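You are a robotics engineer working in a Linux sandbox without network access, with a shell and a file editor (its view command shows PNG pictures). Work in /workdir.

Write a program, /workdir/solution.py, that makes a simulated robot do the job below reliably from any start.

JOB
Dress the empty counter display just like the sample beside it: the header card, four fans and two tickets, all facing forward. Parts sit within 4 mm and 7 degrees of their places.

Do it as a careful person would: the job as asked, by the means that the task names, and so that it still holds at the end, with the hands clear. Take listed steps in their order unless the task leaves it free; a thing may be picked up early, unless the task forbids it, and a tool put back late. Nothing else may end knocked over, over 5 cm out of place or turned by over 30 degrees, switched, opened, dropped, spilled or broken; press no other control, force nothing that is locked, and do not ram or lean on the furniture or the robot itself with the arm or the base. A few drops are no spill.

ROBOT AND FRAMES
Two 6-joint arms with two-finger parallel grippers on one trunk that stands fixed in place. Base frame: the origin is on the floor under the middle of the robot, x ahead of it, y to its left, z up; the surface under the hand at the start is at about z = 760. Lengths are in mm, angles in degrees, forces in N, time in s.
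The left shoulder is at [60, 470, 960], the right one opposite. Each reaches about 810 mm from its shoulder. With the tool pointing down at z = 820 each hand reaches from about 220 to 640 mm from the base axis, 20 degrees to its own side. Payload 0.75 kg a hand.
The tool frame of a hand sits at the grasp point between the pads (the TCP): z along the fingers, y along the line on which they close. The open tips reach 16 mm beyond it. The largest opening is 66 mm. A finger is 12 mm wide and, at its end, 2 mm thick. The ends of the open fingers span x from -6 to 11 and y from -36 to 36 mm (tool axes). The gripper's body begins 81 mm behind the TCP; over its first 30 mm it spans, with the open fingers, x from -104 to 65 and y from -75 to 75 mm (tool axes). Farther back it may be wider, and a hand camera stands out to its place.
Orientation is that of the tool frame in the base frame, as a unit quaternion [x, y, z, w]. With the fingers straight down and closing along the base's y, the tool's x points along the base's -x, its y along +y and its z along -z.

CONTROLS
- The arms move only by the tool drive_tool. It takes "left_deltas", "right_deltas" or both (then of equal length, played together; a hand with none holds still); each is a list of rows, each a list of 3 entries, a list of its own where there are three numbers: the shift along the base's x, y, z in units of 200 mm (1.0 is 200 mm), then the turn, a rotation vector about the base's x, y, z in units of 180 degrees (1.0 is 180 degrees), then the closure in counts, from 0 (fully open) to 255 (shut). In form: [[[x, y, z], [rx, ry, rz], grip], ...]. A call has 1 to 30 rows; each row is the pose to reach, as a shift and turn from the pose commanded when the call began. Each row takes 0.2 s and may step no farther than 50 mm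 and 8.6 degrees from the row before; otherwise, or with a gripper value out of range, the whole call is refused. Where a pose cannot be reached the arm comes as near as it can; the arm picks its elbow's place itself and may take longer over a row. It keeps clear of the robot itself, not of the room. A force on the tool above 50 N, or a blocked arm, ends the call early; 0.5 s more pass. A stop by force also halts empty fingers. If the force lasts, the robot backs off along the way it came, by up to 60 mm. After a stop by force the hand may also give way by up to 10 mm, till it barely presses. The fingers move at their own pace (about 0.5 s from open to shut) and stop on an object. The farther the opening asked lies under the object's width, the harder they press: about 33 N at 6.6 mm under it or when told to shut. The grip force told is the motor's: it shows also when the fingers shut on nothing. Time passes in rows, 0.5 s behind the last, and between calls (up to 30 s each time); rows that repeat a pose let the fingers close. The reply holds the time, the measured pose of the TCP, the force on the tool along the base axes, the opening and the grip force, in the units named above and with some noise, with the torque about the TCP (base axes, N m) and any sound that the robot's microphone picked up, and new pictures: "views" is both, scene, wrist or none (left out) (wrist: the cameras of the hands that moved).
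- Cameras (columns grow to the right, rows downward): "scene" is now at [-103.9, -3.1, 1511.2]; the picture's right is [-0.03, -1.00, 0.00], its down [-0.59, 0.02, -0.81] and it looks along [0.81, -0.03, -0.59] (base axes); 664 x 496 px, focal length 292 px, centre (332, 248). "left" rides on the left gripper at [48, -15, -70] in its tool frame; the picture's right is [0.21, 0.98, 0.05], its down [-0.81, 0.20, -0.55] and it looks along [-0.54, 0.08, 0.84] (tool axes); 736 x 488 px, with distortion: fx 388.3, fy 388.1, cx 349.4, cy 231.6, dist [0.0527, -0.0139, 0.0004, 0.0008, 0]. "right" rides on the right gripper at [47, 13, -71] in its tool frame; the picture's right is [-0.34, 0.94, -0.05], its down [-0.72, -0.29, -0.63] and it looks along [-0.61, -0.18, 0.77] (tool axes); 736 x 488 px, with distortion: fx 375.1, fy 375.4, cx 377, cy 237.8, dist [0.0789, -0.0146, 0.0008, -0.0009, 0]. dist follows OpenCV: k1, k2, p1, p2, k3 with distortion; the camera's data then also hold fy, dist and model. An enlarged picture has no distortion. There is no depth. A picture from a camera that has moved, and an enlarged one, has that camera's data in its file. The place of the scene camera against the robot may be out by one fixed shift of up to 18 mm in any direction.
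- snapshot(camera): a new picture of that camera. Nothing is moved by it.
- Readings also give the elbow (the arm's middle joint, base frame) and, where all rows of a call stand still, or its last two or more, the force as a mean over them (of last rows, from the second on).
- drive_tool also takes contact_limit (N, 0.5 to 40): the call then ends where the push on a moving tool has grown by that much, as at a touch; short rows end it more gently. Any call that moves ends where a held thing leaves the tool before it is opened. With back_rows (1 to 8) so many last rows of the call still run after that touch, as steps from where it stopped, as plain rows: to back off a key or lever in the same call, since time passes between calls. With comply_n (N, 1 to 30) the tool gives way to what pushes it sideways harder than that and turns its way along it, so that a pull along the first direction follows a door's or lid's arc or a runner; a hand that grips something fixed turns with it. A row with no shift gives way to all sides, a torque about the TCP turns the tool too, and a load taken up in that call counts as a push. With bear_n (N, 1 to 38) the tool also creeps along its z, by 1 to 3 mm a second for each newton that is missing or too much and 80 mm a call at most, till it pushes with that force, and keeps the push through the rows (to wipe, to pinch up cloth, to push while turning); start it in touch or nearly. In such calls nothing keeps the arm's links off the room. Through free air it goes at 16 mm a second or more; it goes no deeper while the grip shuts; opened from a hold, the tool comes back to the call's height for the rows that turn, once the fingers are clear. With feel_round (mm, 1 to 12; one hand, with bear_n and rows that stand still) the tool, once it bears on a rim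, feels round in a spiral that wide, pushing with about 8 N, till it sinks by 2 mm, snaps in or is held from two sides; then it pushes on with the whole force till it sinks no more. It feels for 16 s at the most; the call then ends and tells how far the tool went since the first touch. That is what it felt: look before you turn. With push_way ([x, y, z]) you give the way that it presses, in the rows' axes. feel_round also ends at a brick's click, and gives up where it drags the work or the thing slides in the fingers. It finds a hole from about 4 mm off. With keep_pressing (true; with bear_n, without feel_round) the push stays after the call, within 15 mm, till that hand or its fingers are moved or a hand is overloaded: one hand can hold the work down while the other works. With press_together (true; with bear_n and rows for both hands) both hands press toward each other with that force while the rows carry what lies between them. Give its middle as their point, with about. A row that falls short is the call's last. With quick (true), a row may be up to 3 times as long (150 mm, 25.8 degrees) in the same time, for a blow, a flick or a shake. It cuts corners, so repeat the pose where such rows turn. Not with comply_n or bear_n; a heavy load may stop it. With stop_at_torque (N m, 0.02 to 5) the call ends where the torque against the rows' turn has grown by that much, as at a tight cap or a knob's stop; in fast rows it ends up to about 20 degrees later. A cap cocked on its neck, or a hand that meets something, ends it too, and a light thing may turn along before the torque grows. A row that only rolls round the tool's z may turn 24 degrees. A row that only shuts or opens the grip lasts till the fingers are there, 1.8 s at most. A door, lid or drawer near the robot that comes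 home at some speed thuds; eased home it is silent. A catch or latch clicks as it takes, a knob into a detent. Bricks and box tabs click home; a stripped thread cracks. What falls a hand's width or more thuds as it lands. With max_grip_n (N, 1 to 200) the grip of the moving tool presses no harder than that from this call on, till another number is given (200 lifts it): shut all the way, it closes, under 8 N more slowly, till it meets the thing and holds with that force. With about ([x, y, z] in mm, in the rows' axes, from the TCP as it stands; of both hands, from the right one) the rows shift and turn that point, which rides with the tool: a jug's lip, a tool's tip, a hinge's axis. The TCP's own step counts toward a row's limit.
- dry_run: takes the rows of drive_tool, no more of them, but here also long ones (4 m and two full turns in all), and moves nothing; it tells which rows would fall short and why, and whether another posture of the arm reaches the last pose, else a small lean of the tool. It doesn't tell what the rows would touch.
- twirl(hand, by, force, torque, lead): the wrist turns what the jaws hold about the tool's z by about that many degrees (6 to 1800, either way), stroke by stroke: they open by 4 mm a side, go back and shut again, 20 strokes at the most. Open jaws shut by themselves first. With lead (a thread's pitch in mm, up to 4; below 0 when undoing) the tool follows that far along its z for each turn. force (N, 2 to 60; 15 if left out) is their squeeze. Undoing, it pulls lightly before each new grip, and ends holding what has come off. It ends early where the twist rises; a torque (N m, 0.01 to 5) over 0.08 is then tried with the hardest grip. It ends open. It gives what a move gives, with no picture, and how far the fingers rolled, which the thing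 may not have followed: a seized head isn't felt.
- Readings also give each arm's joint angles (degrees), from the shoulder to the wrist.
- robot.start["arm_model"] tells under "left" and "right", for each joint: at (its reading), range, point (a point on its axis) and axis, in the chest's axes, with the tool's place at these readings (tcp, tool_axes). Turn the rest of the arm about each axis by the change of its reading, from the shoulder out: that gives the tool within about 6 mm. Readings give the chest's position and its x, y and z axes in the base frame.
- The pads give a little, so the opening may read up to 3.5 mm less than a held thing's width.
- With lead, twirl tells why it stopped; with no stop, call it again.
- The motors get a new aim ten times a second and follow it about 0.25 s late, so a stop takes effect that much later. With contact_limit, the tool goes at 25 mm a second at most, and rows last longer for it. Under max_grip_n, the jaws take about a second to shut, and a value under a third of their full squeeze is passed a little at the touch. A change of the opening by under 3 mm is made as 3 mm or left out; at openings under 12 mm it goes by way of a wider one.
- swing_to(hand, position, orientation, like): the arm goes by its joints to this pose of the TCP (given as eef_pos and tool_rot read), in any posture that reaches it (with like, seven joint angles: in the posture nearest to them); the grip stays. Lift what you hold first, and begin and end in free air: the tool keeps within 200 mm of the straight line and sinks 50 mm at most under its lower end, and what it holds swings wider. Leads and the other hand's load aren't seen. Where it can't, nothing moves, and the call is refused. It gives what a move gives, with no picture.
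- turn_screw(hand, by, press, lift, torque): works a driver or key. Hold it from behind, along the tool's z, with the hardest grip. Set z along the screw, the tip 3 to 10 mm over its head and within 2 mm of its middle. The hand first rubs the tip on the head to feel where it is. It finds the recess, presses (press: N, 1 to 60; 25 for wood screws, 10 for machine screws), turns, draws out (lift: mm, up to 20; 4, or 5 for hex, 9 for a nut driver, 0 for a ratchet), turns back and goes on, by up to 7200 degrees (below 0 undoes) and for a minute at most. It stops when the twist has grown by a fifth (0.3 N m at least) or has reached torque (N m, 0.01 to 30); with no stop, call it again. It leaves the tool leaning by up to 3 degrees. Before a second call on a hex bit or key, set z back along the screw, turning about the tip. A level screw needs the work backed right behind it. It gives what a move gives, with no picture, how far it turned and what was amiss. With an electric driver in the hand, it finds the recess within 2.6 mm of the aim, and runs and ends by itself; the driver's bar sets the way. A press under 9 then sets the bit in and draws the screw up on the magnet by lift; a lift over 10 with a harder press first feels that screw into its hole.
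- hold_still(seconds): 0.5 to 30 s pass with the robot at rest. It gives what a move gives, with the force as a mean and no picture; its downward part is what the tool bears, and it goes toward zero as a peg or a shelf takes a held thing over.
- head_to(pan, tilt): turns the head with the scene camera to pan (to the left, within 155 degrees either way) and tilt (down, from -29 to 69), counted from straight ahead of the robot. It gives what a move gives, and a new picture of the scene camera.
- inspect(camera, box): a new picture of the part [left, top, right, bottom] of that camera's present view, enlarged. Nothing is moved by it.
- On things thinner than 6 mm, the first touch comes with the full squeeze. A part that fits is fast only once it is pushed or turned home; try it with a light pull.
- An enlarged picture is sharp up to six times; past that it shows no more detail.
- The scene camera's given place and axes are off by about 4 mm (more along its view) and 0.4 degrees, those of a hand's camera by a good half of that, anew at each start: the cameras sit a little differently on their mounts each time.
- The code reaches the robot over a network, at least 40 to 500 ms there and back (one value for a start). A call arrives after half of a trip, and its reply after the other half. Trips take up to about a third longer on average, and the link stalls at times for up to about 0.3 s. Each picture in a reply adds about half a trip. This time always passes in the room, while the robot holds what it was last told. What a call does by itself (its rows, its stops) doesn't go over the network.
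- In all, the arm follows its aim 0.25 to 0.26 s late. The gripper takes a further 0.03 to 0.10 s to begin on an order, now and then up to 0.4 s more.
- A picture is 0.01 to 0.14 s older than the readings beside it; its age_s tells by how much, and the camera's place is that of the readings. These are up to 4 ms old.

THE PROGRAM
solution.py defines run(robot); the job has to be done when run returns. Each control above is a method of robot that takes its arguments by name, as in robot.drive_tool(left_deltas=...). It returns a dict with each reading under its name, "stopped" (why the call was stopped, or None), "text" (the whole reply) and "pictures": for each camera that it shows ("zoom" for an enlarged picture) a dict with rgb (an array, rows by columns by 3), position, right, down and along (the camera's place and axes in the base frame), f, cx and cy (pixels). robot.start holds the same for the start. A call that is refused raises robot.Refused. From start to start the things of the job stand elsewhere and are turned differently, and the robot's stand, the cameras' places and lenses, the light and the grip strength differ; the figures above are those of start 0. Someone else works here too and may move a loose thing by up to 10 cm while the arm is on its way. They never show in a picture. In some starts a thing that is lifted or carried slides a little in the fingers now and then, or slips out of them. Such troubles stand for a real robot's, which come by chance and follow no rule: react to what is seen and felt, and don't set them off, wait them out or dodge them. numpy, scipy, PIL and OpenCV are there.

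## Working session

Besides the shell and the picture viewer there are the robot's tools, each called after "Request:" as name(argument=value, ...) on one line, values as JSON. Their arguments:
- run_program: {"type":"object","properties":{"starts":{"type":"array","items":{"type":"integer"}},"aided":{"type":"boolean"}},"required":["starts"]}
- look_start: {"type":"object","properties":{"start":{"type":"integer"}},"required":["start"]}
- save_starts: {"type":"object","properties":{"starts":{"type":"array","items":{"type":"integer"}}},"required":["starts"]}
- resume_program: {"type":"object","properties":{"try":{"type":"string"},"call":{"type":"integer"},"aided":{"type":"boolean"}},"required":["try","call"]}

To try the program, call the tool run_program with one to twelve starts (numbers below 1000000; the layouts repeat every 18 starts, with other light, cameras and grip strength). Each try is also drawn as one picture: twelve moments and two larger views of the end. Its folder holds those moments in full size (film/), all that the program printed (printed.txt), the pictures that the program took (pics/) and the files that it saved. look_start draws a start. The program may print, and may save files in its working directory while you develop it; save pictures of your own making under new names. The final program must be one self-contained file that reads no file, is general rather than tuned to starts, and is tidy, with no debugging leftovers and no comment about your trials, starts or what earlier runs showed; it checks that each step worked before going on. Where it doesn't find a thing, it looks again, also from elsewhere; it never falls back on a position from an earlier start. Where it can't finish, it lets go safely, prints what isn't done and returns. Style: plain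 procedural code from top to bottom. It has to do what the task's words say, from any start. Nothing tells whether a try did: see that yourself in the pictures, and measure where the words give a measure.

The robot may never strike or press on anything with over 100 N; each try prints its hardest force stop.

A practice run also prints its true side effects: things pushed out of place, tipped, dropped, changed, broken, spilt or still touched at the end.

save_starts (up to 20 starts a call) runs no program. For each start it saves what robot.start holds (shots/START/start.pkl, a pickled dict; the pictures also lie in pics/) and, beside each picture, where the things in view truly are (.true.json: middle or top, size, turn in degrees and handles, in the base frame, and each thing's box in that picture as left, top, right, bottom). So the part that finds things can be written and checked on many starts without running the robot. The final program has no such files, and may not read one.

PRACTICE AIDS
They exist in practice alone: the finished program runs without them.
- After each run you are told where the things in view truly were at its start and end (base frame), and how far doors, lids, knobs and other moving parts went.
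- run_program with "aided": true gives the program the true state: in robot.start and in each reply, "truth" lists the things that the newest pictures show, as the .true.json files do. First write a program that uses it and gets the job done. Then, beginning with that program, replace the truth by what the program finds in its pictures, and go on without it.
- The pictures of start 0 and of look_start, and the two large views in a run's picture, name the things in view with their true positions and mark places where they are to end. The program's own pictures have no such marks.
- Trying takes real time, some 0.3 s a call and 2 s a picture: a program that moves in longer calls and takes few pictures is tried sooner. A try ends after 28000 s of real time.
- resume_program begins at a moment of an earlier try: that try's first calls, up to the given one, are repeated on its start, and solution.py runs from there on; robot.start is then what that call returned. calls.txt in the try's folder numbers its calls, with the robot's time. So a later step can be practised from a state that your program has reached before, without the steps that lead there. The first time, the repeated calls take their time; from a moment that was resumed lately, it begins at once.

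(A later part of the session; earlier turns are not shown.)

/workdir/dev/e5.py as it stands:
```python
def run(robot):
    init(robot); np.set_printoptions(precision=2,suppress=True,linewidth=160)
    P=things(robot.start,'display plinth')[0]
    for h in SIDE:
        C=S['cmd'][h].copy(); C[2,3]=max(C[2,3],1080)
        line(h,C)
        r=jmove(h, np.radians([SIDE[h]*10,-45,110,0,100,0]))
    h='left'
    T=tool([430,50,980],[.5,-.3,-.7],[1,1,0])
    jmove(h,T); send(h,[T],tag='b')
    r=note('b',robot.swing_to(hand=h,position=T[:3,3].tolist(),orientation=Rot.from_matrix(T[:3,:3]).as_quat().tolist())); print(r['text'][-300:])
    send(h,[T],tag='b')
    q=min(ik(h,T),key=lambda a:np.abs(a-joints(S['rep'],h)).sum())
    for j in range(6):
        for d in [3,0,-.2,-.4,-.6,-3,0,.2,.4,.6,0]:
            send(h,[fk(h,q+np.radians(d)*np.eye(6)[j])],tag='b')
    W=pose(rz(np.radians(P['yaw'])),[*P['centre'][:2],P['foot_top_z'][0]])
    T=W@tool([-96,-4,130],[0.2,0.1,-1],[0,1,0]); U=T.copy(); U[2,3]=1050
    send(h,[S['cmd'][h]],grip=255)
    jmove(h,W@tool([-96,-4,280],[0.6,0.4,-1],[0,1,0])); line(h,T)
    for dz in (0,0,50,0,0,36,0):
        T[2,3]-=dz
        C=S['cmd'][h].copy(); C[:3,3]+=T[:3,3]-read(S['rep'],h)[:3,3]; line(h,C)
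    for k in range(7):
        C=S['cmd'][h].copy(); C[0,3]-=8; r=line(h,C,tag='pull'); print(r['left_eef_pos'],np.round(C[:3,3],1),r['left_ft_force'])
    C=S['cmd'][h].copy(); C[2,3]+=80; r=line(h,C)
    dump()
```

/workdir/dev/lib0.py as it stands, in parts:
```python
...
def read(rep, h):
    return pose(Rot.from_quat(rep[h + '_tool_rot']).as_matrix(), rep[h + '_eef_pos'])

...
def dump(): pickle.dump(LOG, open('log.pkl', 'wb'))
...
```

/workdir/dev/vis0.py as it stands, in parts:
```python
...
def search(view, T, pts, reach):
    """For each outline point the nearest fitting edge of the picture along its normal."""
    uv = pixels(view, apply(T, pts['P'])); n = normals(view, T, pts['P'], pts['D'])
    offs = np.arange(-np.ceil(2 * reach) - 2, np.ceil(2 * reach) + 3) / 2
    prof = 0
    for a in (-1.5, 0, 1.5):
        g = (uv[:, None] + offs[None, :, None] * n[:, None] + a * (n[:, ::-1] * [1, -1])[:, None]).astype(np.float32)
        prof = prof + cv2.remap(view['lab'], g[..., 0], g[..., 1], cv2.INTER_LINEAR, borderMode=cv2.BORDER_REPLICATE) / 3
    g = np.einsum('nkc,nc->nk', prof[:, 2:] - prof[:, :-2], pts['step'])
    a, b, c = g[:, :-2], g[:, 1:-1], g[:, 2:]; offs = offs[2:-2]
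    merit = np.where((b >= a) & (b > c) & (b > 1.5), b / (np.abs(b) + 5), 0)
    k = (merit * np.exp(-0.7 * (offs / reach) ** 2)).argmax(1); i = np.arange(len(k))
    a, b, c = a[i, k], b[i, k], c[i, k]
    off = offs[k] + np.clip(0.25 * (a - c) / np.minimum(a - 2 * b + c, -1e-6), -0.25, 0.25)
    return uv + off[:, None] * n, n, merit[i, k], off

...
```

```bash
mkdir -p /workdir/src && cd /workdir/src && cat > a_geometry.py <<'E'
"""Dress the empty counter display like the sample: header card, four fans and two tickets.

The things are found by fitting simple solid models to the edges in the pictures.  The arms are first
calibrated on what stands on the bench.  Each part is then taken by its faces, passed from hand to hand
where reach or grip call for it, lined up over its seat by sight, lowered, let go and checked.
Lengths are in mm.  A thing's own axes are x to the right, y to the back and z up, seen from its front.
"""
import itertools

import cv2
import numpy as np
from scipy.optimize import linear_sum_assignment
from scipy.spatial import ConvexHull
from scipy.spatial.transform import Rotation

inv = np.linalg.inv
norm = np.linalg.norm


class Setback(Exception):
    """A step did not work out."""


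# ---------------------------------------------------------------- frames and arm kinematics

HANDS = ('left', 'right')
OTHER = {'left': 'right', 'right': 'left'}
SIDE = {'left': 1.0, 'right': -1.0}
SHOULDER = {'left': np.array([60.0, 470.0, 960.0]), 'right': np.array([60.0, -470.0, 960.0])}
UPPER_ARM, FOREARM, WRIST_TO_TCP, BEND = 305.9, 300.0, 199.75, np.radians(11.23)
LIMITS = np.radians([[-120, 120], [-95, 65], [24, 165], [-168, 168], [12, 120], [-168, 168]])
TIP = np.array([2.5, 0.0, 16.0])


def unit(v):
    return np.asarray(v, float) / norm(v)


def pose(R, p):
    T = np.eye(4)
    T[:3, :3], T[:3, 3] = R, p
    return T


def shift(x, y, z):
    return pose(np.eye(3), [x, y, z])


def spin(axis, angle):
    """Rotation matrices about a coordinate axis (0, 1 or 2), for angles in radians."""
    angle = np.asarray(angle, float)
    R = np.zeros(angle.shape + (3, 3))
    i, j = (axis + 1) % 3, (axis + 2) % 3
    R[..., axis, axis] = 1
    R[..., i, i] = R[..., j, j] = np.cos(angle)
    R[..., j, i] = np.sin(angle)
    R[..., i, j] = -R[..., j, i]
    return R


def turn(axis, degrees):
    return pose(spin('xyz'.index(axis), np.radians(degrees)), 0)


def twist(x):
    """The frame for a shift (mm) and a rotation vector (degrees)."""
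    return pose(cv2.Rodrigues(np.radians(np.asarray(x[3:6], float)))[0], x[:3])


def untwist(T):
    return np.r_[T[:3, 3], np.degrees(Rotation.from_matrix(T[:3, :3]).as_rotvec())]


def scaled(s):
    return np.diag([s, s, s, 1.0])


def apply(T, points):
    return np.asarray(points, float) @ T[:3, :3].T + T[:3, 3]


def between(A, B, t):
    return A @ twist(t * untwist(inv(A) @ B))


def apart(A, B):
    """Distance (mm) and angle (degrees) between two frames."""
    d = untwist(inv(A) @ B)
    return norm(d[:3]), norm(d[3:])


def arm_frames(hand, q):
    """Elbow, wrist and tool frame for joint angles q, or for a whole array of them."""
    q = np.asarray(q, float)
    R = spin(2, q[..., 0])
    elbow = SHOULDER[hand] + (R @ spin(1, q[..., 1] + BEND))[..., 2] * UPPER_ARM
    R = R @ spin(1, q[..., 1] + q[..., 2])
    wrist = elbow + R[..., 2] * FOREARM
    R = R @ spin(2, q[..., 3]) @ spin(1, q[..., 4]) @ spin(2, q[..., 5])
    T = np.zeros(q.shape[:-1] + (4, 4))
    T[..., :3, :3], T[..., :3, 3], T[..., 3, 3] = R, wrist + R[..., 2] * WRIST_TO_TCP, 1
    return elbow, wrist, T


def forward(hand, q):
    return arm_frames(hand, q)[2]


def inverse(hand, T):
    """Joint angles, elbow up, for one tool frame or an array of them."""
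    w = T[..., :3, 3] - WRIST_TO_TCP * T[..., :3, 2] - SHOULDER[hand]
    fold = np.arccos(np.clip(((w ** 2).sum(-1) - UPPER_ARM ** 2 - FOREARM ** 2) / (2 * UPPER_ARM * FOREARM), -1, 1))
    waist = np.arctan2(w[..., 1], w[..., 0])
    lean = (np.arctan2(np.hypot(w[..., 0], w[..., 1]), w[..., 2])
            - np.arctan2(FOREARM * np.sin(fold), UPPER_ARM + FOREARM * np.cos(fold)))
    M = np.swapaxes(spin(2, waist) @ spin(1, lean + fold), -1, -2) @ T[..., :3, :3]
    return np.stack([waist, lean - BEND, fold + BEND, np.arctan2(M[..., 1, 2], M[..., 0, 2]),
                     np.arccos(np.clip(M[..., 2, 2], -1, 1)), np.arctan2(M[..., 2, 1], -M[..., 2, 0])], -1)


def joint_room(q):
    """Degrees left to the nearest joint limit; below zero the pose is out of reach."""
    return np.degrees(np.minimum(q - LIMITS[:, 0], LIMITS[:, 1] - q).min(-1))


E
cat > b_shapes.py <<'E'
# ---------------------------------------------------------------- shapes of the things, at their nominal size

BENCH_COLOUR = (50, 70, 55)
FLOOR = 12.0
SEATS = {'card': shift(0, 44, FLOOR),
         'fan 1': shift(-99, -4, FLOOR), 'fan 2': shift(-33, -4, FLOOR),
         'fan 3': shift(33, -4, FLOOR), 'fan 4': shift(99, -4, FLOOR),
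         'ticket 1': shift(-66, -37.9, FLOOR), 'ticket 2': shift(66, -37.9, FLOOR)}
SEAT_DEPTH = {'card': 28.0, 'fan': 28.0, 'ticket': 14.0}
FANS = [name for name in SEATS if name.startswith('fan')]
TICKETS = [name for name in SEATS if name.startswith('ticket')]


def kind(name):
    return name.split()[0]


def box(x0, x1, y0, y1, z0, z1):
    return np.array(list(itertools.product((x0, x1), (y0, y1), (z0, z1))), float)


def rounded(width, depth, radius, z):
    """The corners of a level rectangle with rounded corners."""
    return np.array([[sx * (width / 2 - radius) + radius * np.cos(a), sy * (depth / 2 - radius) + radius * np.sin(a), z]
                     for k, (sx, sy) in enumerate([(1, 1), (-1, 1), (-1, -1), (1, -1)])
                     for a in np.linspace(k, k + 1, 3) * np.pi / 2])


def drum(profile, z, sides=32):
    """The corners of a round body along y, from its (radius, y) profile."""
    return np.array([[r * np.cos(a), y, z + r * np.sin(a)] for r, y in profile
                     for a in np.arange(sides) * 2 * np.pi / sides])


def solid(points, colour, lit=None):
    """A convex solid with the colour of its upright and of its upturned faces.  Without a colour it only hides."""
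    points = np.array(points, float)
    hull = ConvexHull(points)
    planes = hull.equations
    edges = [np.delete(hull.simplices[i], k) for i in range(len(planes)) for k, j in enumerate(hull.neighbors[i])
             if j > i and planes[i, :3] @ planes[j, :3] < 0.999]
    colour = np.full(3, np.nan) if colour is None else np.array(colour, float)
    return {'points': points, 'edges': np.array(edges), 'colour': colour,
            'lit': np.minimum(1.4 * colour, 255) if lit is None else np.array(lit, float),
            'planes': planes[np.unique(np.round(planes, 3) + 0.0, axis=0, return_index=True)[1]]}


def moved(solids, T):
    return [solid(apply(T, s['points']), s['colour'], s['lit']) for s in solids]


def plinth_shape():
    wall, rim = (165, 163, 155), (250, 250, 250)
    solids = [solid(box(-140, 140, -43.3, 55.2, 0, FLOOR), wall, (190, 188, 182)),
              solid(box(-140, 140, -55, -43.3, 0, 23.7), wall, rim),
              solid(box(-139.5, 139.5, -55.3, -55, 0.3, 23.4), (140, 50, 30))]
    for seat, outer, inner, thick, mouth, gap in (('card', 125.5, 121.2, 6.4, 3.25, 2.4),
                                                  ('ticket 1', 26.2, 23.4, 4.4, 2.3, 1.4),
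                                                  ('ticket 2', 26.2, 23.4, 4.4, 2.3, 1.4)):
        top = SEAT_DEPTH[kind(seat)]
        for k in (1, -1):
            lead_in = [[x, k * y, z] for x in (-inner, inner)
                       for y, z in ((mouth, 0), (mouth, top), (gap, top - 1.6), (gap, 0))]
            solids += moved([solid(box(-inner, inner, k * mouth, k * thick, 0, top), wall, rim),
                             solid(box(k * inner, k * outer, -thick, thick, 0, top), wall, rim),
                             solid(lead_in, (90, 88, 85), rim)], SEATS[seat])
    for seat in FANS:
        for profile, colour in (([(0, 0), (0, 28), (3.1, 28), (3.1, 0)], wall),
                                ([(3.1, 0), (3.1, 28), (5.1, 26), (5.1, 0)], (115, 113, 108))):
            rings = apply(SEATS[seat], [rounded(51.5 - 2 * d, 35.5 - 2 * d, 7.4 - d, z) for d, z in profile])
            solids += [solid(np.concatenate([rings[:, i], rings[:, i - 1]]), colour, rim) for i in range(12)]
        solids.append(solid(apply(SEATS[seat], box(-21, 21, -13, 13, 0, 0.2)), (115, 113, 108), (115, 113, 108)))
    return solids


def rest_shape():
    return [solid(box(*size), (110, 70, 35), (175, 120, 75)) for size in (
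        (-110, 110, -55, 55, 0, 9.6), (-100, 100, 27.5, 37.5, 9.6, 33.8), (-100, 100, 42.5, 52.5, 9.6, 33.8),
        (-90, 90, -45, -39.7, 9.6, 21.8), (-90, 90, -36.9, -31.6, 9.6, 21.8))]


def card_shape():
    return [solid(box(-120, 120, -1.9, 2, 0, 235), (200, 190, 170)),
            solid(box(-120, 120, -2, -1.9, 183.3, 235), (215, 85, 35))]


def ticket_shape(colour):
    return [solid(box(-22.5, 22.5, -1, 1, 0, 42), colour)]


def fan_shape(colour):
    grey = (115, 115, 125)
    handle = [rounded(39.7 - 2 * d, 24 - 2 * d, 4.3, z) for d, z in ((1.7, 0), (0, 2), (0, 111.2), (2.2, 117.8))]
    return [solid(np.concatenate(handle), colour),
            solid(drum([(28, -20.9), (28, 27), (25.5, 29.5)], 145), colour),
            solid(drum([(28, -20.9), (28, -28.2), (26.7, -29.5)], 145), grey),
            solid(drum([(22, -29.6), (22, -28.5)], 145, 24), (35, 30, 30)),
            solid(box(-19.95, 19.95, -7, 7, 9.8, 94.8), grey),
            solid(drum([(6, -12.3), (6, 0)], 74.6, 10), grey)]


def sample_shape():
    solids = plinth_shape() + moved(card_shape(), SEATS['card'])
    solids.append(solid(box(-75, 75, 44, 48, 240, 295), None))
    for seat in FANS:
        solids += moved(fan_shape((150, 145, 135))[1:4] + fan_shape(None)[:1], SEATS[seat])
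    for seat in TICKETS:
        solids += moved(ticket_shape(None), SEATS[seat])
    return solids


E
cat > c_edges.py <<'E'
# ---------------------------------------------------------------- matching shapes to the edges in a picture


def to_lab(rgb):
    rgb = np.asarray(rgb, np.float32) / 255
    return cv2.cvtColor(rgb.reshape(-1, 1, 3), cv2.COLOR_RGB2Lab).reshape(rgb.shape)


def make_view(picture, camera):
    """A picture freed of distortion, with the camera's frame as it was read."""
    rgb = np.ascontiguousarray(picture['rgb'], np.uint8)
    f, centre = picture['f'], np.array([picture['cx'], picture['cy']]) - 0.5
    if picture.get('dist') is not None:
        plain = np.array([[f, 0, centre[0]], [0, f, centre[1]], [0, 0, 1]])
        lens = plain.copy()
        lens[1, 1] = picture.get('fy', f)
        maps = cv2.initUndistortRectifyMap(lens, np.asarray(picture['dist'], float), None, plain,
                                           rgb.shape[1::-1], cv2.CV_32FC1)
        rgb = cv2.remap(rgb, *maps, cv2.INTER_CUBIC, borderMode=cv2.BORDER_REPLICATE)
    axes = Rotation.from_matrix(np.column_stack([picture['right'], picture['down'], picture['along']])).as_matrix()
    return {'camera': camera, 'rgb': rgb, 'lab': cv2.GaussianBlur(to_lab(rgb), (0, 0), 0.7), 'f': f,
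            'centre': centre, 'size': np.array(rgb.shape[1::-1]), 'read': pose(axes, picture['position'])}


def pixels(view, points):
    """Where points given in the camera's frame fall in the picture."""
    return view['centre'] + view['f'] * points[..., :2] / np.maximum(points[..., 2:], 1.0)


def normals(view, T, points, directions):
    d = pixels(view, apply(T, points + 0.1 * directions)) - pixels(view, apply(T, points))
    return d[:, ::-1] * [1, -1] / (norm(d, axis=1)[:, None] + 1e-12)


def cast(bodies, rays, up):
    """Depth and rough colour seen along rays (x/z, y/z); bodies are pairs of solids and their frame in the camera."""
    depth = np.full(len(rays), np.inf)
    rgb = np.tile(np.array(BENCH_COLOUR, float), (len(rays), 1))
    directions = np.column_stack([rays, np.ones(len(rays))])
    for solids, T in bodies:
        back = inv(T)
        own_up = unit(back[:3, :3] @ up)
        for s in solids:
            corners = apply(T, s['points'])
            if corners[:, 2].max() < 1:
                continue
            near = np.arange(len(rays))
            if corners[:, 2].min() > 1:
                flat = corners[:, :2] / corners[:, 2:]
                (x0, y0), (x1, y1) = flat.min(0), flat.max(0)
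                near = np.flatnonzero((rays[:, 0] >= x0) & (rays[:, 0] <= x1) & (rays[:, 1] >= y0) & (rays[:, 1] <= y1))
            if not len(near):
                continue
            faces = s['planes'][:, :3]
            slope = directions[near] @ (faces @ back[:3, :3]).T + 1e-12
            t = -(faces @ back[:3, 3] + s['planes'][:, 3]) / slope
            entries = np.where(slope < 0, t, -np.inf)
            entry = entries.max(1)
            hit = (entry < np.where(slope > 0, t, np.inf).min(1)) & (entry > 0) & (entry < depth[near])
            light = np.clip(faces[entries.argmax(1)[hit]] @ own_up, -0.3, 1)[:, None]
            depth[near[hit]] = entry[hit]
            rgb[near[hit]] = s['colour'] + light * (s['lit'] - s['colour'])
    return depth, rgb


def outline(view, solids, T, others=(), gap=5.0, margin=0):
    """Points on those edges of a shape that should show in the view, with the change of colour across each."""
    a = np.concatenate([s['points'][s['edges'][:, 0]] for s in solids])
    b = np.concatenate([s['points'][s['edges'][:, 1]] for s in solids])
    counts = np.minimum(norm(pixels(view, apply(T, a)) - pixels(view, apply(T, b)), axis=1) / gap + 0.6, 200).astype(int)
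    edge = np.repeat(np.arange(len(a)), counts)
    along = (np.arange(len(edge)) - np.repeat(np.cumsum(counts) - counts, counts) + 0.5) / counts[edge]
    points = a[edge] + (b - a)[edge] * along[:, None]
    directions = (b - a)[edge] / norm((b - a)[edge], axis=1)[:, None]
    ahead = apply(T, points)
    uv = pixels(view, ahead)
    inside = (ahead[:, 2] > 15) & (uv > 2 - margin).all(1) & (uv < view['size'] - 3 + margin).all(1)
    points, directions, distance, uv = points[inside], directions[inside], ahead[inside, 2], uv[inside]
    if not len(points):
        return {'points': points, 'directions': directions, 'steps': points}
    across = 0.4 * normals(view, T, points, directions)
    rays = (np.concatenate([uv + across, uv - across]) - view['centre']) / view['f']
    depth, rgb = cast([(solids, T), *others], rays, view['read'][2, :3])
    sides = to_lab(np.nan_to_num(rgb)).reshape(2, -1, 3)
    steps = sides[0] - sides[1]
    shown = (~np.isnan(rgb[:, 0]).reshape(2, -1).any(0) & (norm(steps, axis=1) > 11)
             & (np.abs(depth.reshape(2, -1).min(0) - distance) < 4 * distance / view['f'] + 0.5))
    return {'points': points[shown], 'directions': directions[shown],
            'steps': steps[shown] / norm(steps[shown], axis=1)[:, None]}


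def thinned(line, count):
    keep = np.unique(np.linspace(0, len(line['points']) - 1, min(count, len(line['points']))).astype(int))
    return {key: values[keep] for key, values in line.items()}


def nearest_edges(view, T, line, reach):
    """For each outline point: its normal, and the weight and offset of the best like edge along it."""
    uv = pixels(view, apply(T, line['points']))
    n = normals(view, T, line['points'], line['directions'])
    offsets = np.arange(-np.ceil(2 * reach) - 2, np.ceil(2 * reach) + 3) / 2
    profile = 0
    for aside in (-1.5, 0, 1.5):
        at = ((uv + aside * n[:, ::-1] * [1, -1])[:, None] + offsets[:, None] * n[:, None]).astype(np.float32)
        profile += cv2.remap(view['lab'], at[..., 0], at[..., 1], cv2.INTER_LINEAR, borderMode=cv2.BORDER_REPLICATE) / 3
    slope = np.einsum('nkc,nc->nk', profile[:, 2:] - profile[:, :-2], line['steps'])
    before, here, after, offsets = slope[:, :-2], slope[:, 1:-1], slope[:, 2:], offsets[2:-2]
    weight = np.where((here >= before) & (here > after) & (here > 1.5), here / (np.abs(here) + 5), 0)
    best = np.arange(len(uv)), (weight * np.exp(-0.7 * (offsets / reach) ** 2)).argmax(1)
    peak = 0.25 * (before - after)[best] / np.minimum((before - 2 * here + after)[best], -1e-6)
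    return n, weight[best], offsets[best[1]] + np.clip(peak, -0.25, 0.25)


def confirmed(view, T, line):
    """Which outline points lie on a like edge of the picture."""
    _, weight, offset = nearest_edges(view, T, line, 2)
    return (weight > 0.27) & (np.abs(offset) < 1.2)


def edge_field(view, cell):
    """The picture's colour gradients, of bounded length, in cells of so many pixels."""
    if ('field', cell) not in view:
        soft = cv2.GaussianBlur(view['lab'], (0, 0), 0.5 * cell)
        field = np.concatenate([cv2.Sobel(soft, cv2.CV_32F, 1, 0), cv2.Sobel(soft, cv2.CV_32F, 0, 1)], 2)[::cell, ::cell]
        view['field', cell] = field / (norm(field, axis=2, keepdims=True) + 40 / cell ** 0.5)
    return view['field', cell]


def slide(view, T, line, reach, cell):
    """The shift in the picture, within reach pixels, at which an outline fits best, and its score."""
    field, r = edge_field(view, cell), int(np.ceil(reach / cell))
    at = np.round(pixels(view, apply(T, line['points'])) / cell).astype(int)
    wanted = normals(view, T, line['points'], line['directions'])[:, :, None] * line['steps'][:, None]
    total = np.zeros((2 * r + 1, 2 * r + 1), np.float32)
    rows, columns = field.shape[:2]
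    for (u, v), gradient in zip(at.tolist(), wanted.reshape(-1, 6).astype(np.float32)):
        u0, u1, v0, v1 = max(u - r, 0), min(u + r + 1, columns), max(v - r, 0), min(v + r + 1, rows)
        if u0 < u1 and v0 < v1:
            total[v0 - v + r:v1 - v + r, u0 - u + r:u1 - u + r] += field[v0:v1, u0:u1] @ gradient
    v, u = np.unravel_index(total.argmax(), total.shape)
    return np.array([u - r, v - r]) * cell, total.max() / max(len(at), 1)


def refine(items, frames, x, spread, reaches):
    """Adjust parameters x, expected within spread of zero, till the outlines lie on the pictures' edges.

    items are pairs of a view and an outline; frames(x) gives for each the shape's frame in the camera.
    Returns x and its covariance.
    """
    x, prior = np.array(x, float), 1 / np.square(spread)
    for reach in reaches:
        now = np.array(frames(x))
        change = np.stack([(np.array(frames(x + d)) - now)[:, :3] * 1e3 for d in 1e-3 * np.eye(len(x))], -1)
        slopes, offsets, weights = [], [], []
        for (view, line), T, dT in zip(items, now, change):
            n, weight, offset = nearest_edges(view, T, line, reach)
            p = apply(T, line['points'])
            sideways = np.column_stack([n, -(n * p[:, :2]).sum(1) / p[:, 2]]) * view['f'] / p[:, 2:]
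            lever = sideways[:, :, None] * np.column_stack([line['points'], np.ones(len(p))])[:, None]
            slopes.append(lever.reshape(-1, 12) @ dT.reshape(12, -1))
            offsets.append(offset)
            weights.append(weight)
        slopes, offsets, weights = np.concatenate(slopes), np.concatenate(offsets), np.concatenate(weights)
        step = np.zeros(len(x))
        for width in reach / np.arange(1.0, 5.0):
            trust = 0.3 * weights / (1 + ((offsets - slopes @ step) / width) ** 2) ** 1.5
            information = slopes.T @ (slopes * trust[:, None]) + np.diag(prior)
            step = np.linalg.solve(information, slopes.T @ (trust * offsets) - x * prior)
        x += step
    return x, inv(information)


def on_level(view, camera, uv, z):
    """The point at height z that shows at a pixel."""
    ray = camera[:3, :3] @ np.r_[(uv - view['centre']) / view['f'], 1]
    return camera[:3, 3] + ray * (z - camera[2, 3]) / ray[2]


def scan(view, camera, solids, stance, level, yaws, sizes, keep=4):
    """Search a view for a shape that stands on the bench in a given stance.

    Returns the likeliest places, each as (score, share of confirmed edges, frame, size).
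    """
    found, reach = [], 64
    anchors = [on_level(view, camera, np.array([u, v]), level)
               for u in np.arange(reach, view['size'][0] + reach / 2, 2 * reach - 8)
               for v in np.arange(reach, view['size'][1] + reach / 2, 2 * reach - 8)]
    middle = on_level(view, camera, view['size'] / 2, level)
    for yaw in yaws:
        turned = turn('z', yaw)
        line = thinned(outline(view, solids, inv(camera) @ shift(*middle) @ turned @ stance, margin=300), 120)
        for anchor, size in itertools.product(anchors, sizes):
            T = inv(camera) @ shift(*anchor) @ turned @ scaled(size) @ stance
            offset, score = slide(view, T, line, reach, 4)
            found.append((score, on_level(view, camera, pixels(view, apply(inv(camera), anchor)) + offset, level), yaw, size))
    places, tried = [], []
    for _, at, yaw, size in sorted(found, key=lambda f: -f[0]):
        if any(norm(at - p) < 25 and abs((yaw - a + 180) % 360 - 180) < 20 for p, a in tried):
            continue
        tried.append((at, yaw))

        def frames(x):
            return [inv(camera) @ shift(*at + [x[0], x[1], 0]) @ turn('z', yaw + x[2]) @ scaled(size + x[3] / 100) @ stance]

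        x = np.zeros(4)
        for reaches in ((8, 6, 4), (3, 2, 2)):
            line = outline(view, solids, frames(x)[0], margin=300)
            x, _ = refine([(view, line)], frames, x, [10, 10, 5, 3 if len(sizes) > 1 else 0.5], reaches)
        T = frames(x)[0]
        size += x[3] / 100
        places.append((slide(view, T, line, 0, 2)[1], confirmed(view, T, line).mean(), camera @ T @ scaled(1 / size), size))
        if len(places) == keep:
            break
    return places


def colour_at(view, T, points):
    """The median colour of the picture at points of a shape."""
    u, v = np.clip(np.round(pixels(view, apply(T, points))), 0, view['size'] - 1).astype(int).T
    return np.median(view['rgb'][v, u], axis=0)


E
cd ../dev; cat > dbg.py <<'E'
import pickle, time, glob, sys
np.set_printoptions(precision=2,suppress=True,linewidth=170)
def draw(view, items, k=1):
    im = cv2.resize(view['rgb'], None, fx=k, fy=k, interpolation=cv2.INTER_CUBIC)
    for T, line in items:
        if not len(line['points']): continue
        for p, good in zip(pixels(view, apply(T, line['points'])), confirmed(view,T,line)):
            cv2.circle(im, tuple(int(v) for v in np.clip(np.round(((p + 0.5) * k - 0.5) * 16), -1e6, 1e6)), 12, (0, 90, 255) if good else (255, 0, 255), -1, cv2.LINE_AA, 4)
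    return im
def show(ims, cols=2, name='/workdir/pics/m.png', sc=1):
    h = max(i.shape[0] for i in ims); w = max(i.shape[1] for i in ims)
    M = np.zeros((h * ((len(ims) + cols - 1) // cols), w * cols, 3), np.uint8)
    for k, i in enumerate(ims): M[k // cols * h:k // cols * h + i.shape[0], k % cols * w:k % cols * w + i.shape[1]] = i
    if sc != 1: M = cv2.resize(M, None, fx=sc, fy=sc, interpolation=cv2.INTER_AREA)
    cv2.imwrite(name, M[:, :, ::-1])
E
cat > t8.py <<'E'
for f in ['../src/a_geometry.py','../src/b_shapes.py','../src/c_edges.py','dbg.py']: exec(open(f).read())
LY={}
SM=sample_shape(); PM=plinth_shape(); RM=rest_shape()+moved(card_shape(),shift(0,40,10))
side=shift(0,0,24.7)@turn('y',86.8)@shift(0,0,-86.7)
for s in range(18):
    L=pickle.load(open(glob.glob(f'../runs/01[01]_start{s}/log.pkl')[0],'rb')); t0=time.time()
    V=[make_view(r['pictures']['zoom'],'scene') for r in L if r['tag']=='tile']
    tr=[r for r in L if r['tag']=='head'][0]['truth']; tr=tr['things'] if isinstance(tr,dict) else tr
    P=[t for t in tr if t['name']=='display plinth'][0]; z=P['foot_top_z'][0]
    def find(M,st,yaws,sizes):
        c=sorted([(*p,v) for v in V for p in scan(v,v['read'],M,st,z,yaws,sizes,3)],key=lambda p:-p[0]*p[1])
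        nx=[p for p in c if norm(p[2][:3,3]-c[0][2][:3,3])>30][0]
        return c[0],f'{c[0][0]:.2f}/{c[0][1]:.2f}({nx[0]:.2f}/{nx[1]:.2f})'
    p,a=find(PM,np.eye(4),range(-135,-44,4),(.94,1,1.06)); sc=p[3]
    sm,b=find(SM,np.eye(4),range(-125,-54,4),(sc,))
    r,c=find(RM,np.eye(4),range(-135,-44,4),(sc,))
    v=sm[4]; fans=[]; o=''
    for seat in FANS:
        col=colour_at(v,inv(v['read'])@sm[2]@scaled(sc)@SEATS[seat],[[x,y,172] for x in (-6,0,6) for y in (-12,-6,0,6,12)])
        f,d=find(fan_shape(col/1.3),side,range(0,360,8),(sc,)); fans.append(f[2]); 
        cen=apply(f[2]@scaled(sc),[0,0,86.7]); o+=f' {d}e{min(norm(cen-t["centre"]) for t in tr if t["name"]=="display fan"):.0f}'
    off=np.r_[np.array(P['centre'][:2])-p[2][:2,3],0]
    print(s,a,off[:2].round(),round(sc*280-P['size'][0]),b,c,o,'%.0fs'%(time.time()-t0),flush=True)
    O=shift(*off)
    LY[s]=dict(z=z,scale=P['size'][0]/280,plinth=O@p[2],sample=O@sm[2],rest=O@r[2],fans=[O@f for f in fans])
pickle.dump(LY,open('layouts.pkl','wb'))
E
OMP_NUM_THREADS=1 python3 t8.py
```

```text
0 0.49/0.91(0.32/0.55) [-6. -2.] 1 0.37/0.69(0.30/0.49) 0.49/0.81(0.30/0.56)  0.54/0.99(0.45/0.93)e5 0.30/0.76(0.21/0.58)e8 0.45/0.92(0.39/0.96)e5 0.51/0.95(0.48/0.97)e7 18s
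1 0.60/0.91(0.38/0.59) [-17.  -3.] 9 0.49/0.87(0.33/0.50) 0.57/0.83(0.36/0.57)  0.59/0.98(0.46/0.96)e17 0.42/0.91(0.28/0.62)e13 0.55/0.99(0.45/0.98)e17 0.58/0.96(0.52/0.98)e13 18s
2 0.60/0.89(0.38/0.59) [-6.  3.] 4 0.45/0.78(0.29/0.54) 0.53/0.80(0.36/0.57)  0.61/0.94(0.42/0.95)e8 0.51/0.97(0.28/0.65)e4 0.52/0.94(0.37/0.93)e5 0.50/0.92(0.51/0.88)e8 18s
3 0.60/0.92(0.36/0.60) [-14.   2.] 5 0.42/0.79(0.31/0.49) 0.56/0.81(0.39/0.62)  0.64/0.96(0.53/0.97)e14 0.46/0.88(0.22/0.37)e13 0.55/0.97(0.43/0.94)e10 0.63/0.97(0.50/0.95)e18 17s
4 0.49/0.86(0.37/0.58) [-3. -1.] 2 0.45/0.81(0.28/0.55) 0.54/0.80(0.32/0.51)  0.70/0.95(0.55/0.95)e5 0.47/0.86(0.34/0.71)e3 0.53/0.95(0.42/0.94)e4 0.65/0.96(0.58/0.94)e2 16s
5 0.36/0.66(0.34/0.58) [-14. -28.] 8 0.45/0.83(0.28/0.54) 0.47/0.79(0.31/0.55)  0.59/0.92(0.43/0.95)e15 0.47/0.94(0.24/0.60)e21 0.51/0.92(0.35/0.89)e13 0.56/0.95(0.49/0.91)e25 14s
6 0.64/0.90(0.36/0.57) [-11.  -0.] 6 0.49/0.81(0.25/0.43) 0.40/0.65(0.21/0.40)  0.69/0.98(0.48/0.94)e8 0.50/0.93(0.21/0.60)e13 0.57/0.95(0.42/0.93)e10 0.61/0.95(0.56/0.95)e7 15s
7 0.54/0.93(0.36/0.61) [-20.  -4.] 8 0.37/0.72(0.28/0.49) 0.52/0.79(0.36/0.60)  0.59/0.97(0.47/0.94)e16 0.44/0.94(0.25/0.60)e24 0.47/0.96(0.47/0.94)e20 0.55/0.96(0.47/0.95)e12 16s
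8 0.54/0.89(0.34/0.57) [-7.  1.] 4 0.42/0.83(0.29/0.60) 0.38/0.73(0.33/0.62)  0.61/0.96(0.46/0.99)e6 0.51/0.79(0.35/0.66)e5 0.51/0.98(0.41/0.98)e9 0.58/0.96(0.51/0.92)e6 15s
9 0.59/0.93(0.32/0.58) [-24.  -3.] 7 0.40/0.72(0.32/0.50) 0.31/0.56(0.14/0.28)  0.62/1.00(0.49/0.99)e23 0.45/0.92(0.33/0.69)e22 0.54/0.98(0.46/0.95)e24 0.58/0.99(0.53/0.97)e23 17s
10 0.58/0.91(0.38/0.61) [-13.  -3.] 5 0.43/0.86(0.27/0.58) 0.48/0.80(0.31/0.53)  0.59/0.99(0.44/0.98)e11 0.39/0.72(0.23/0.48)e10 0.47/0.88(0.42/0.88)e11 0.57/0.98(0.50/0.97)e13 17s
11 0.59/0.94(0.38/0.59) [-23.  -1.] 6 0.44/0.86(0.28/0.58) 0.31/0.52(0.23/0.51)  0.59/0.95(0.40/0.94)e23 0.42/0.77(0.26/0.44)e20 0.51/0.99(0.44/0.94)e20 0.48/0.92(0.47/0.93)e20 17s
12 0.61/0.91(0.39/0.61) [-12.  -7.] 4 0.44/0.84(0.26/0.56) 0.46/0.78(0.28/0.47)  0.68/0.99(0.44/0.94)e10 0.34/0.76(0.21/0.44)e13 0.44/0.83(0.29/0.84)e11 0.57/0.96(0.55/0.94)e10 16s
13 0.52/0.88(0.33/0.57) [-14.  -6.] 8 0.47/0.85(0.30/0.59) 0.57/0.80(0.40/0.61)  0.56/0.93(0.45/0.95)e14 0.42/0.90(0.18/0.36)e21 0.58/0.97(0.44/0.93)e8 0.51/0.93(0.49/0.92)e14 14s
14 0.53/0.90(0.34/0.59) [-21.  -2.] 6 0.35/0.69(0.28/0.48) 0.53/0.78(0.30/0.48)  0.60/0.97(0.47/1.00)e19 0.39/0.79(0.22/0.26)e18 0.51/0.93(0.42/0.96)e19 0.62/0.99(0.49/0.95)e22 14s
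15 0.56/0.95(0.38/0.64) [-15.  -7.] 2 0.44/0.85(0.27/0.57) 0.49/0.84(0.28/0.50)  0.55/0.94(0.38/0.91)e13 0.40/0.75(0.26/0.46)e17 0.45/0.91(0.39/0.92)e15 0.44/0.93(0.44/0.89)e13 14s
16 0.58/0.94(0.37/0.64) [-13.  -6.] 5 0.44/0.84(0.25/0.48) 0.54/0.84(0.30/0.50)  0.65/0.94(0.41/0.91)e15 0.36/0.72(0.24/0.41)e11 0.49/0.95(0.48/0.95)e9 0.53/0.95(0.51/0.95)e16 14s
17 0.62/0.94(0.40/0.62) [-13.  -4.] 6 0.49/0.86(0.25/0.42) 0.54/0.84(0.32/0.53)  0.62/0.95(0.40/0.95)e10 0.45/0.89(0.16/0.29)e13 0.48/0.92(0.33/0.92)e11 0.59/0.98(0.47/0.92)e14 15s
```

```bash
cd /workdir && ls . dev src runs && cat src/a_geometry.py
```

```text
.:
dev
pics
runs
shots
solution.py
src
start0
tab.py

dev:
cal.pkl
dbg.py
e1.py
e2.py
e3.py
e4.py
e5.py
e6.py
layouts.pkl
lib0.py
mont.py
shape.py
t0.py
t1.py
t2.py
t3.py
t4.py
t5.py
t6.py
t7.py
t8.py
vis0.py

runs:
002_start1
003_start1
004_start1
006_start1
006_start11
006_start2
007_start2
008_start2
009_start2
010_start0
010_start1
010_start2
010_start3
010_start4
010_start5
010_start6
010_start7
010_start8
011_start10
011_start11
011_start12
011_start13
011_start14
011_start15
011_start16
011_start17
011_start9

src:
a_geometry.py
b_shapes.py
c_edges.py
"""Dress the empty counter display like the sample: header card, four fans and two tickets.

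The things are found by fitting simple solid models to the edges in the pictures.  The arms are first
calibrated on what stands on the bench.  Each part is then taken by its faces, passed from hand to hand
where reach or grip call for it, lined up over its seat by sight, lowered, let go and checked.
Lengths are in mm.  A thing's own axes are x to the right, y to the back and z up, seen from its front.
"""
import itertools

import cv2
import numpy as np
from scipy.optimize import linear_sum_assignment
from scipy.spatial import ConvexHull
from scipy.spatial.transform import Rotation

inv = np.linalg.inv
norm = np.linalg.norm


class Setback(Exception):
    """A step did not work out."""


# ---------------------------------------------------------------- frames and arm kinematics

HANDS = ('left', 'right')
OTHER = {'left': 'right', 'right': 'left'}
SIDE = {'left': 1.0, 'right': -1.0}
SHOULDER = {'left': np.array([60.0, 470.0, 960.0]), 'right': np.array([60.0, -470.0, 960.0])}
UPPER_ARM, FOREARM, WRIST_TO_TCP, BEND = 305.9, 300.0, 199.75, np.radians(11.23)
LIMITS = np.radians([[-120, 120], [-95, 65], [24, 165], [-168, 168], [12, 120], [-168, 168]])
TIP = np.array([2.5, 0.0, 16.0])


def unit(v):
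    return np.asarray(v, float) / norm(v)


def pose(R, p):
    T = np.eye(4)
    T[:3, :3], T[:3, 3] = R, p
    return T


def shift(x, y, z):
    return pose(np.eye(3), [x, y, z])


def spin(axis, angle):
    """Rotation matrices about a coordinate axis (0, 1 or 2), for angles in radians."""
    angle = np.asarray(angle, float)
    R = np.zeros(angle.shape + (3, 3))
    i, j = (axis + 1) % 3, (axis + 2) % 3
    R[..., axis, axis] = 1
    R[..., i, i] = R[..., j, j] = np.cos(angle)
    R[..., j, i] = np.sin(angle)
    R[..., i, j] = -R[..., j, i]
    return R


def turn(axis, degrees):
    return pose(spin('xyz'.index(axis), np.radians(degrees)), 0)


def twist(x):
    """The frame for a shift (mm) and a rotation vector (degrees)."""
    return pose(cv2.Rodrigues(np.radians(np.asarray(x[3:6], float)))[0], x[:3])


def untwist(T):
    return np.r_[T[:3, 3], np.degrees(Rotation.from_matrix(T[:3, :3]).as_rotvec())]


def scaled(s):
    return np.diag([s, s, s, 1.0])


def apply(T, points):
    return np.asarray(points, float) @ T[:3, :3].T + T[:3, 3]


def between(A, B, t):
    return A @ twist(t * untwist(inv(A) @ B))


def apart(A, B):
    """Distance (mm) and angle (degrees) between two frames."""
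    d = untwist(inv(A) @ B)
    return norm(d[:3]), norm(d[3:])


def arm_frames(hand, q):
    """Elbow, wrist and tool frame for joint angles q, or for a whole array of them."""
    q = np.asarray(q, float)
    R = spin(2, q[..., 0])
    elbow = SHOULDER[hand] + (R @ spin(1, q[..., 1] + BEND))[..., 2] * UPPER_ARM
    R = R @ spin(1, q[..., 1] + q[..., 2])
    wrist = elbow + R[..., 2] * FOREARM
    R = R @ spin(2, q[..., 3]) @ spin(1, q[..., 4]) @ spin(2, q[..., 5])
    T = np.zeros(q.shape[:-1] + (4, 4))
    T[..., :3, :3], T[..., :3, 3], T[..., 3, 3] = R, wrist + R[..., 2] * WRIST_TO_TCP, 1
    return elbow, wrist, T


def forward(hand, q):
    return arm_frames(hand, q)[2]


def inverse(hand, T):
    """Joint angles, elbow up, for one tool frame or an array of them."""
    w = T[..., :3, 3] - WRIST_TO_TCP * T[..., :3, 2] - SHOULDER[hand]
    fold = np.arccos(np.clip(((w ** 2).sum(-1) - UPPER_ARM ** 2 - FOREARM ** 2) / (2 * UPPER_ARM * FOREARM), -1, 1))
    waist = np.arctan2(w[..., 1], w[..., 0])
    lean = (np.arctan2(np.hypot(w[..., 0], w[..., 1]), w[..., 2])
            - np.arctan2(FOREARM * np.sin(fold), UPPER_ARM + FOREARM * np.cos(fold)))
    M = np.swapaxes(spin(2, waist) @ spin(1, lean + fold), -1, -2) @ T[..., :3, :3]
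    return np.stack([waist, lean - BEND, fold + BEND, np.arctan2(M[..., 1, 2], M[..., 0, 2]),
                     np.arccos(np.clip(M[..., 2, 2], -1, 1)), np.arctan2(M[..., 2, 1], -M[..., 2, 0])], -1)


def joint_room(q):
    """Degrees left to the nearest joint limit; below zero the pose is out of reach."""
    return np.degrees(np.minimum(q - LIMITS[:, 0], LIMITS[:, 1] - q).min(-1))
```

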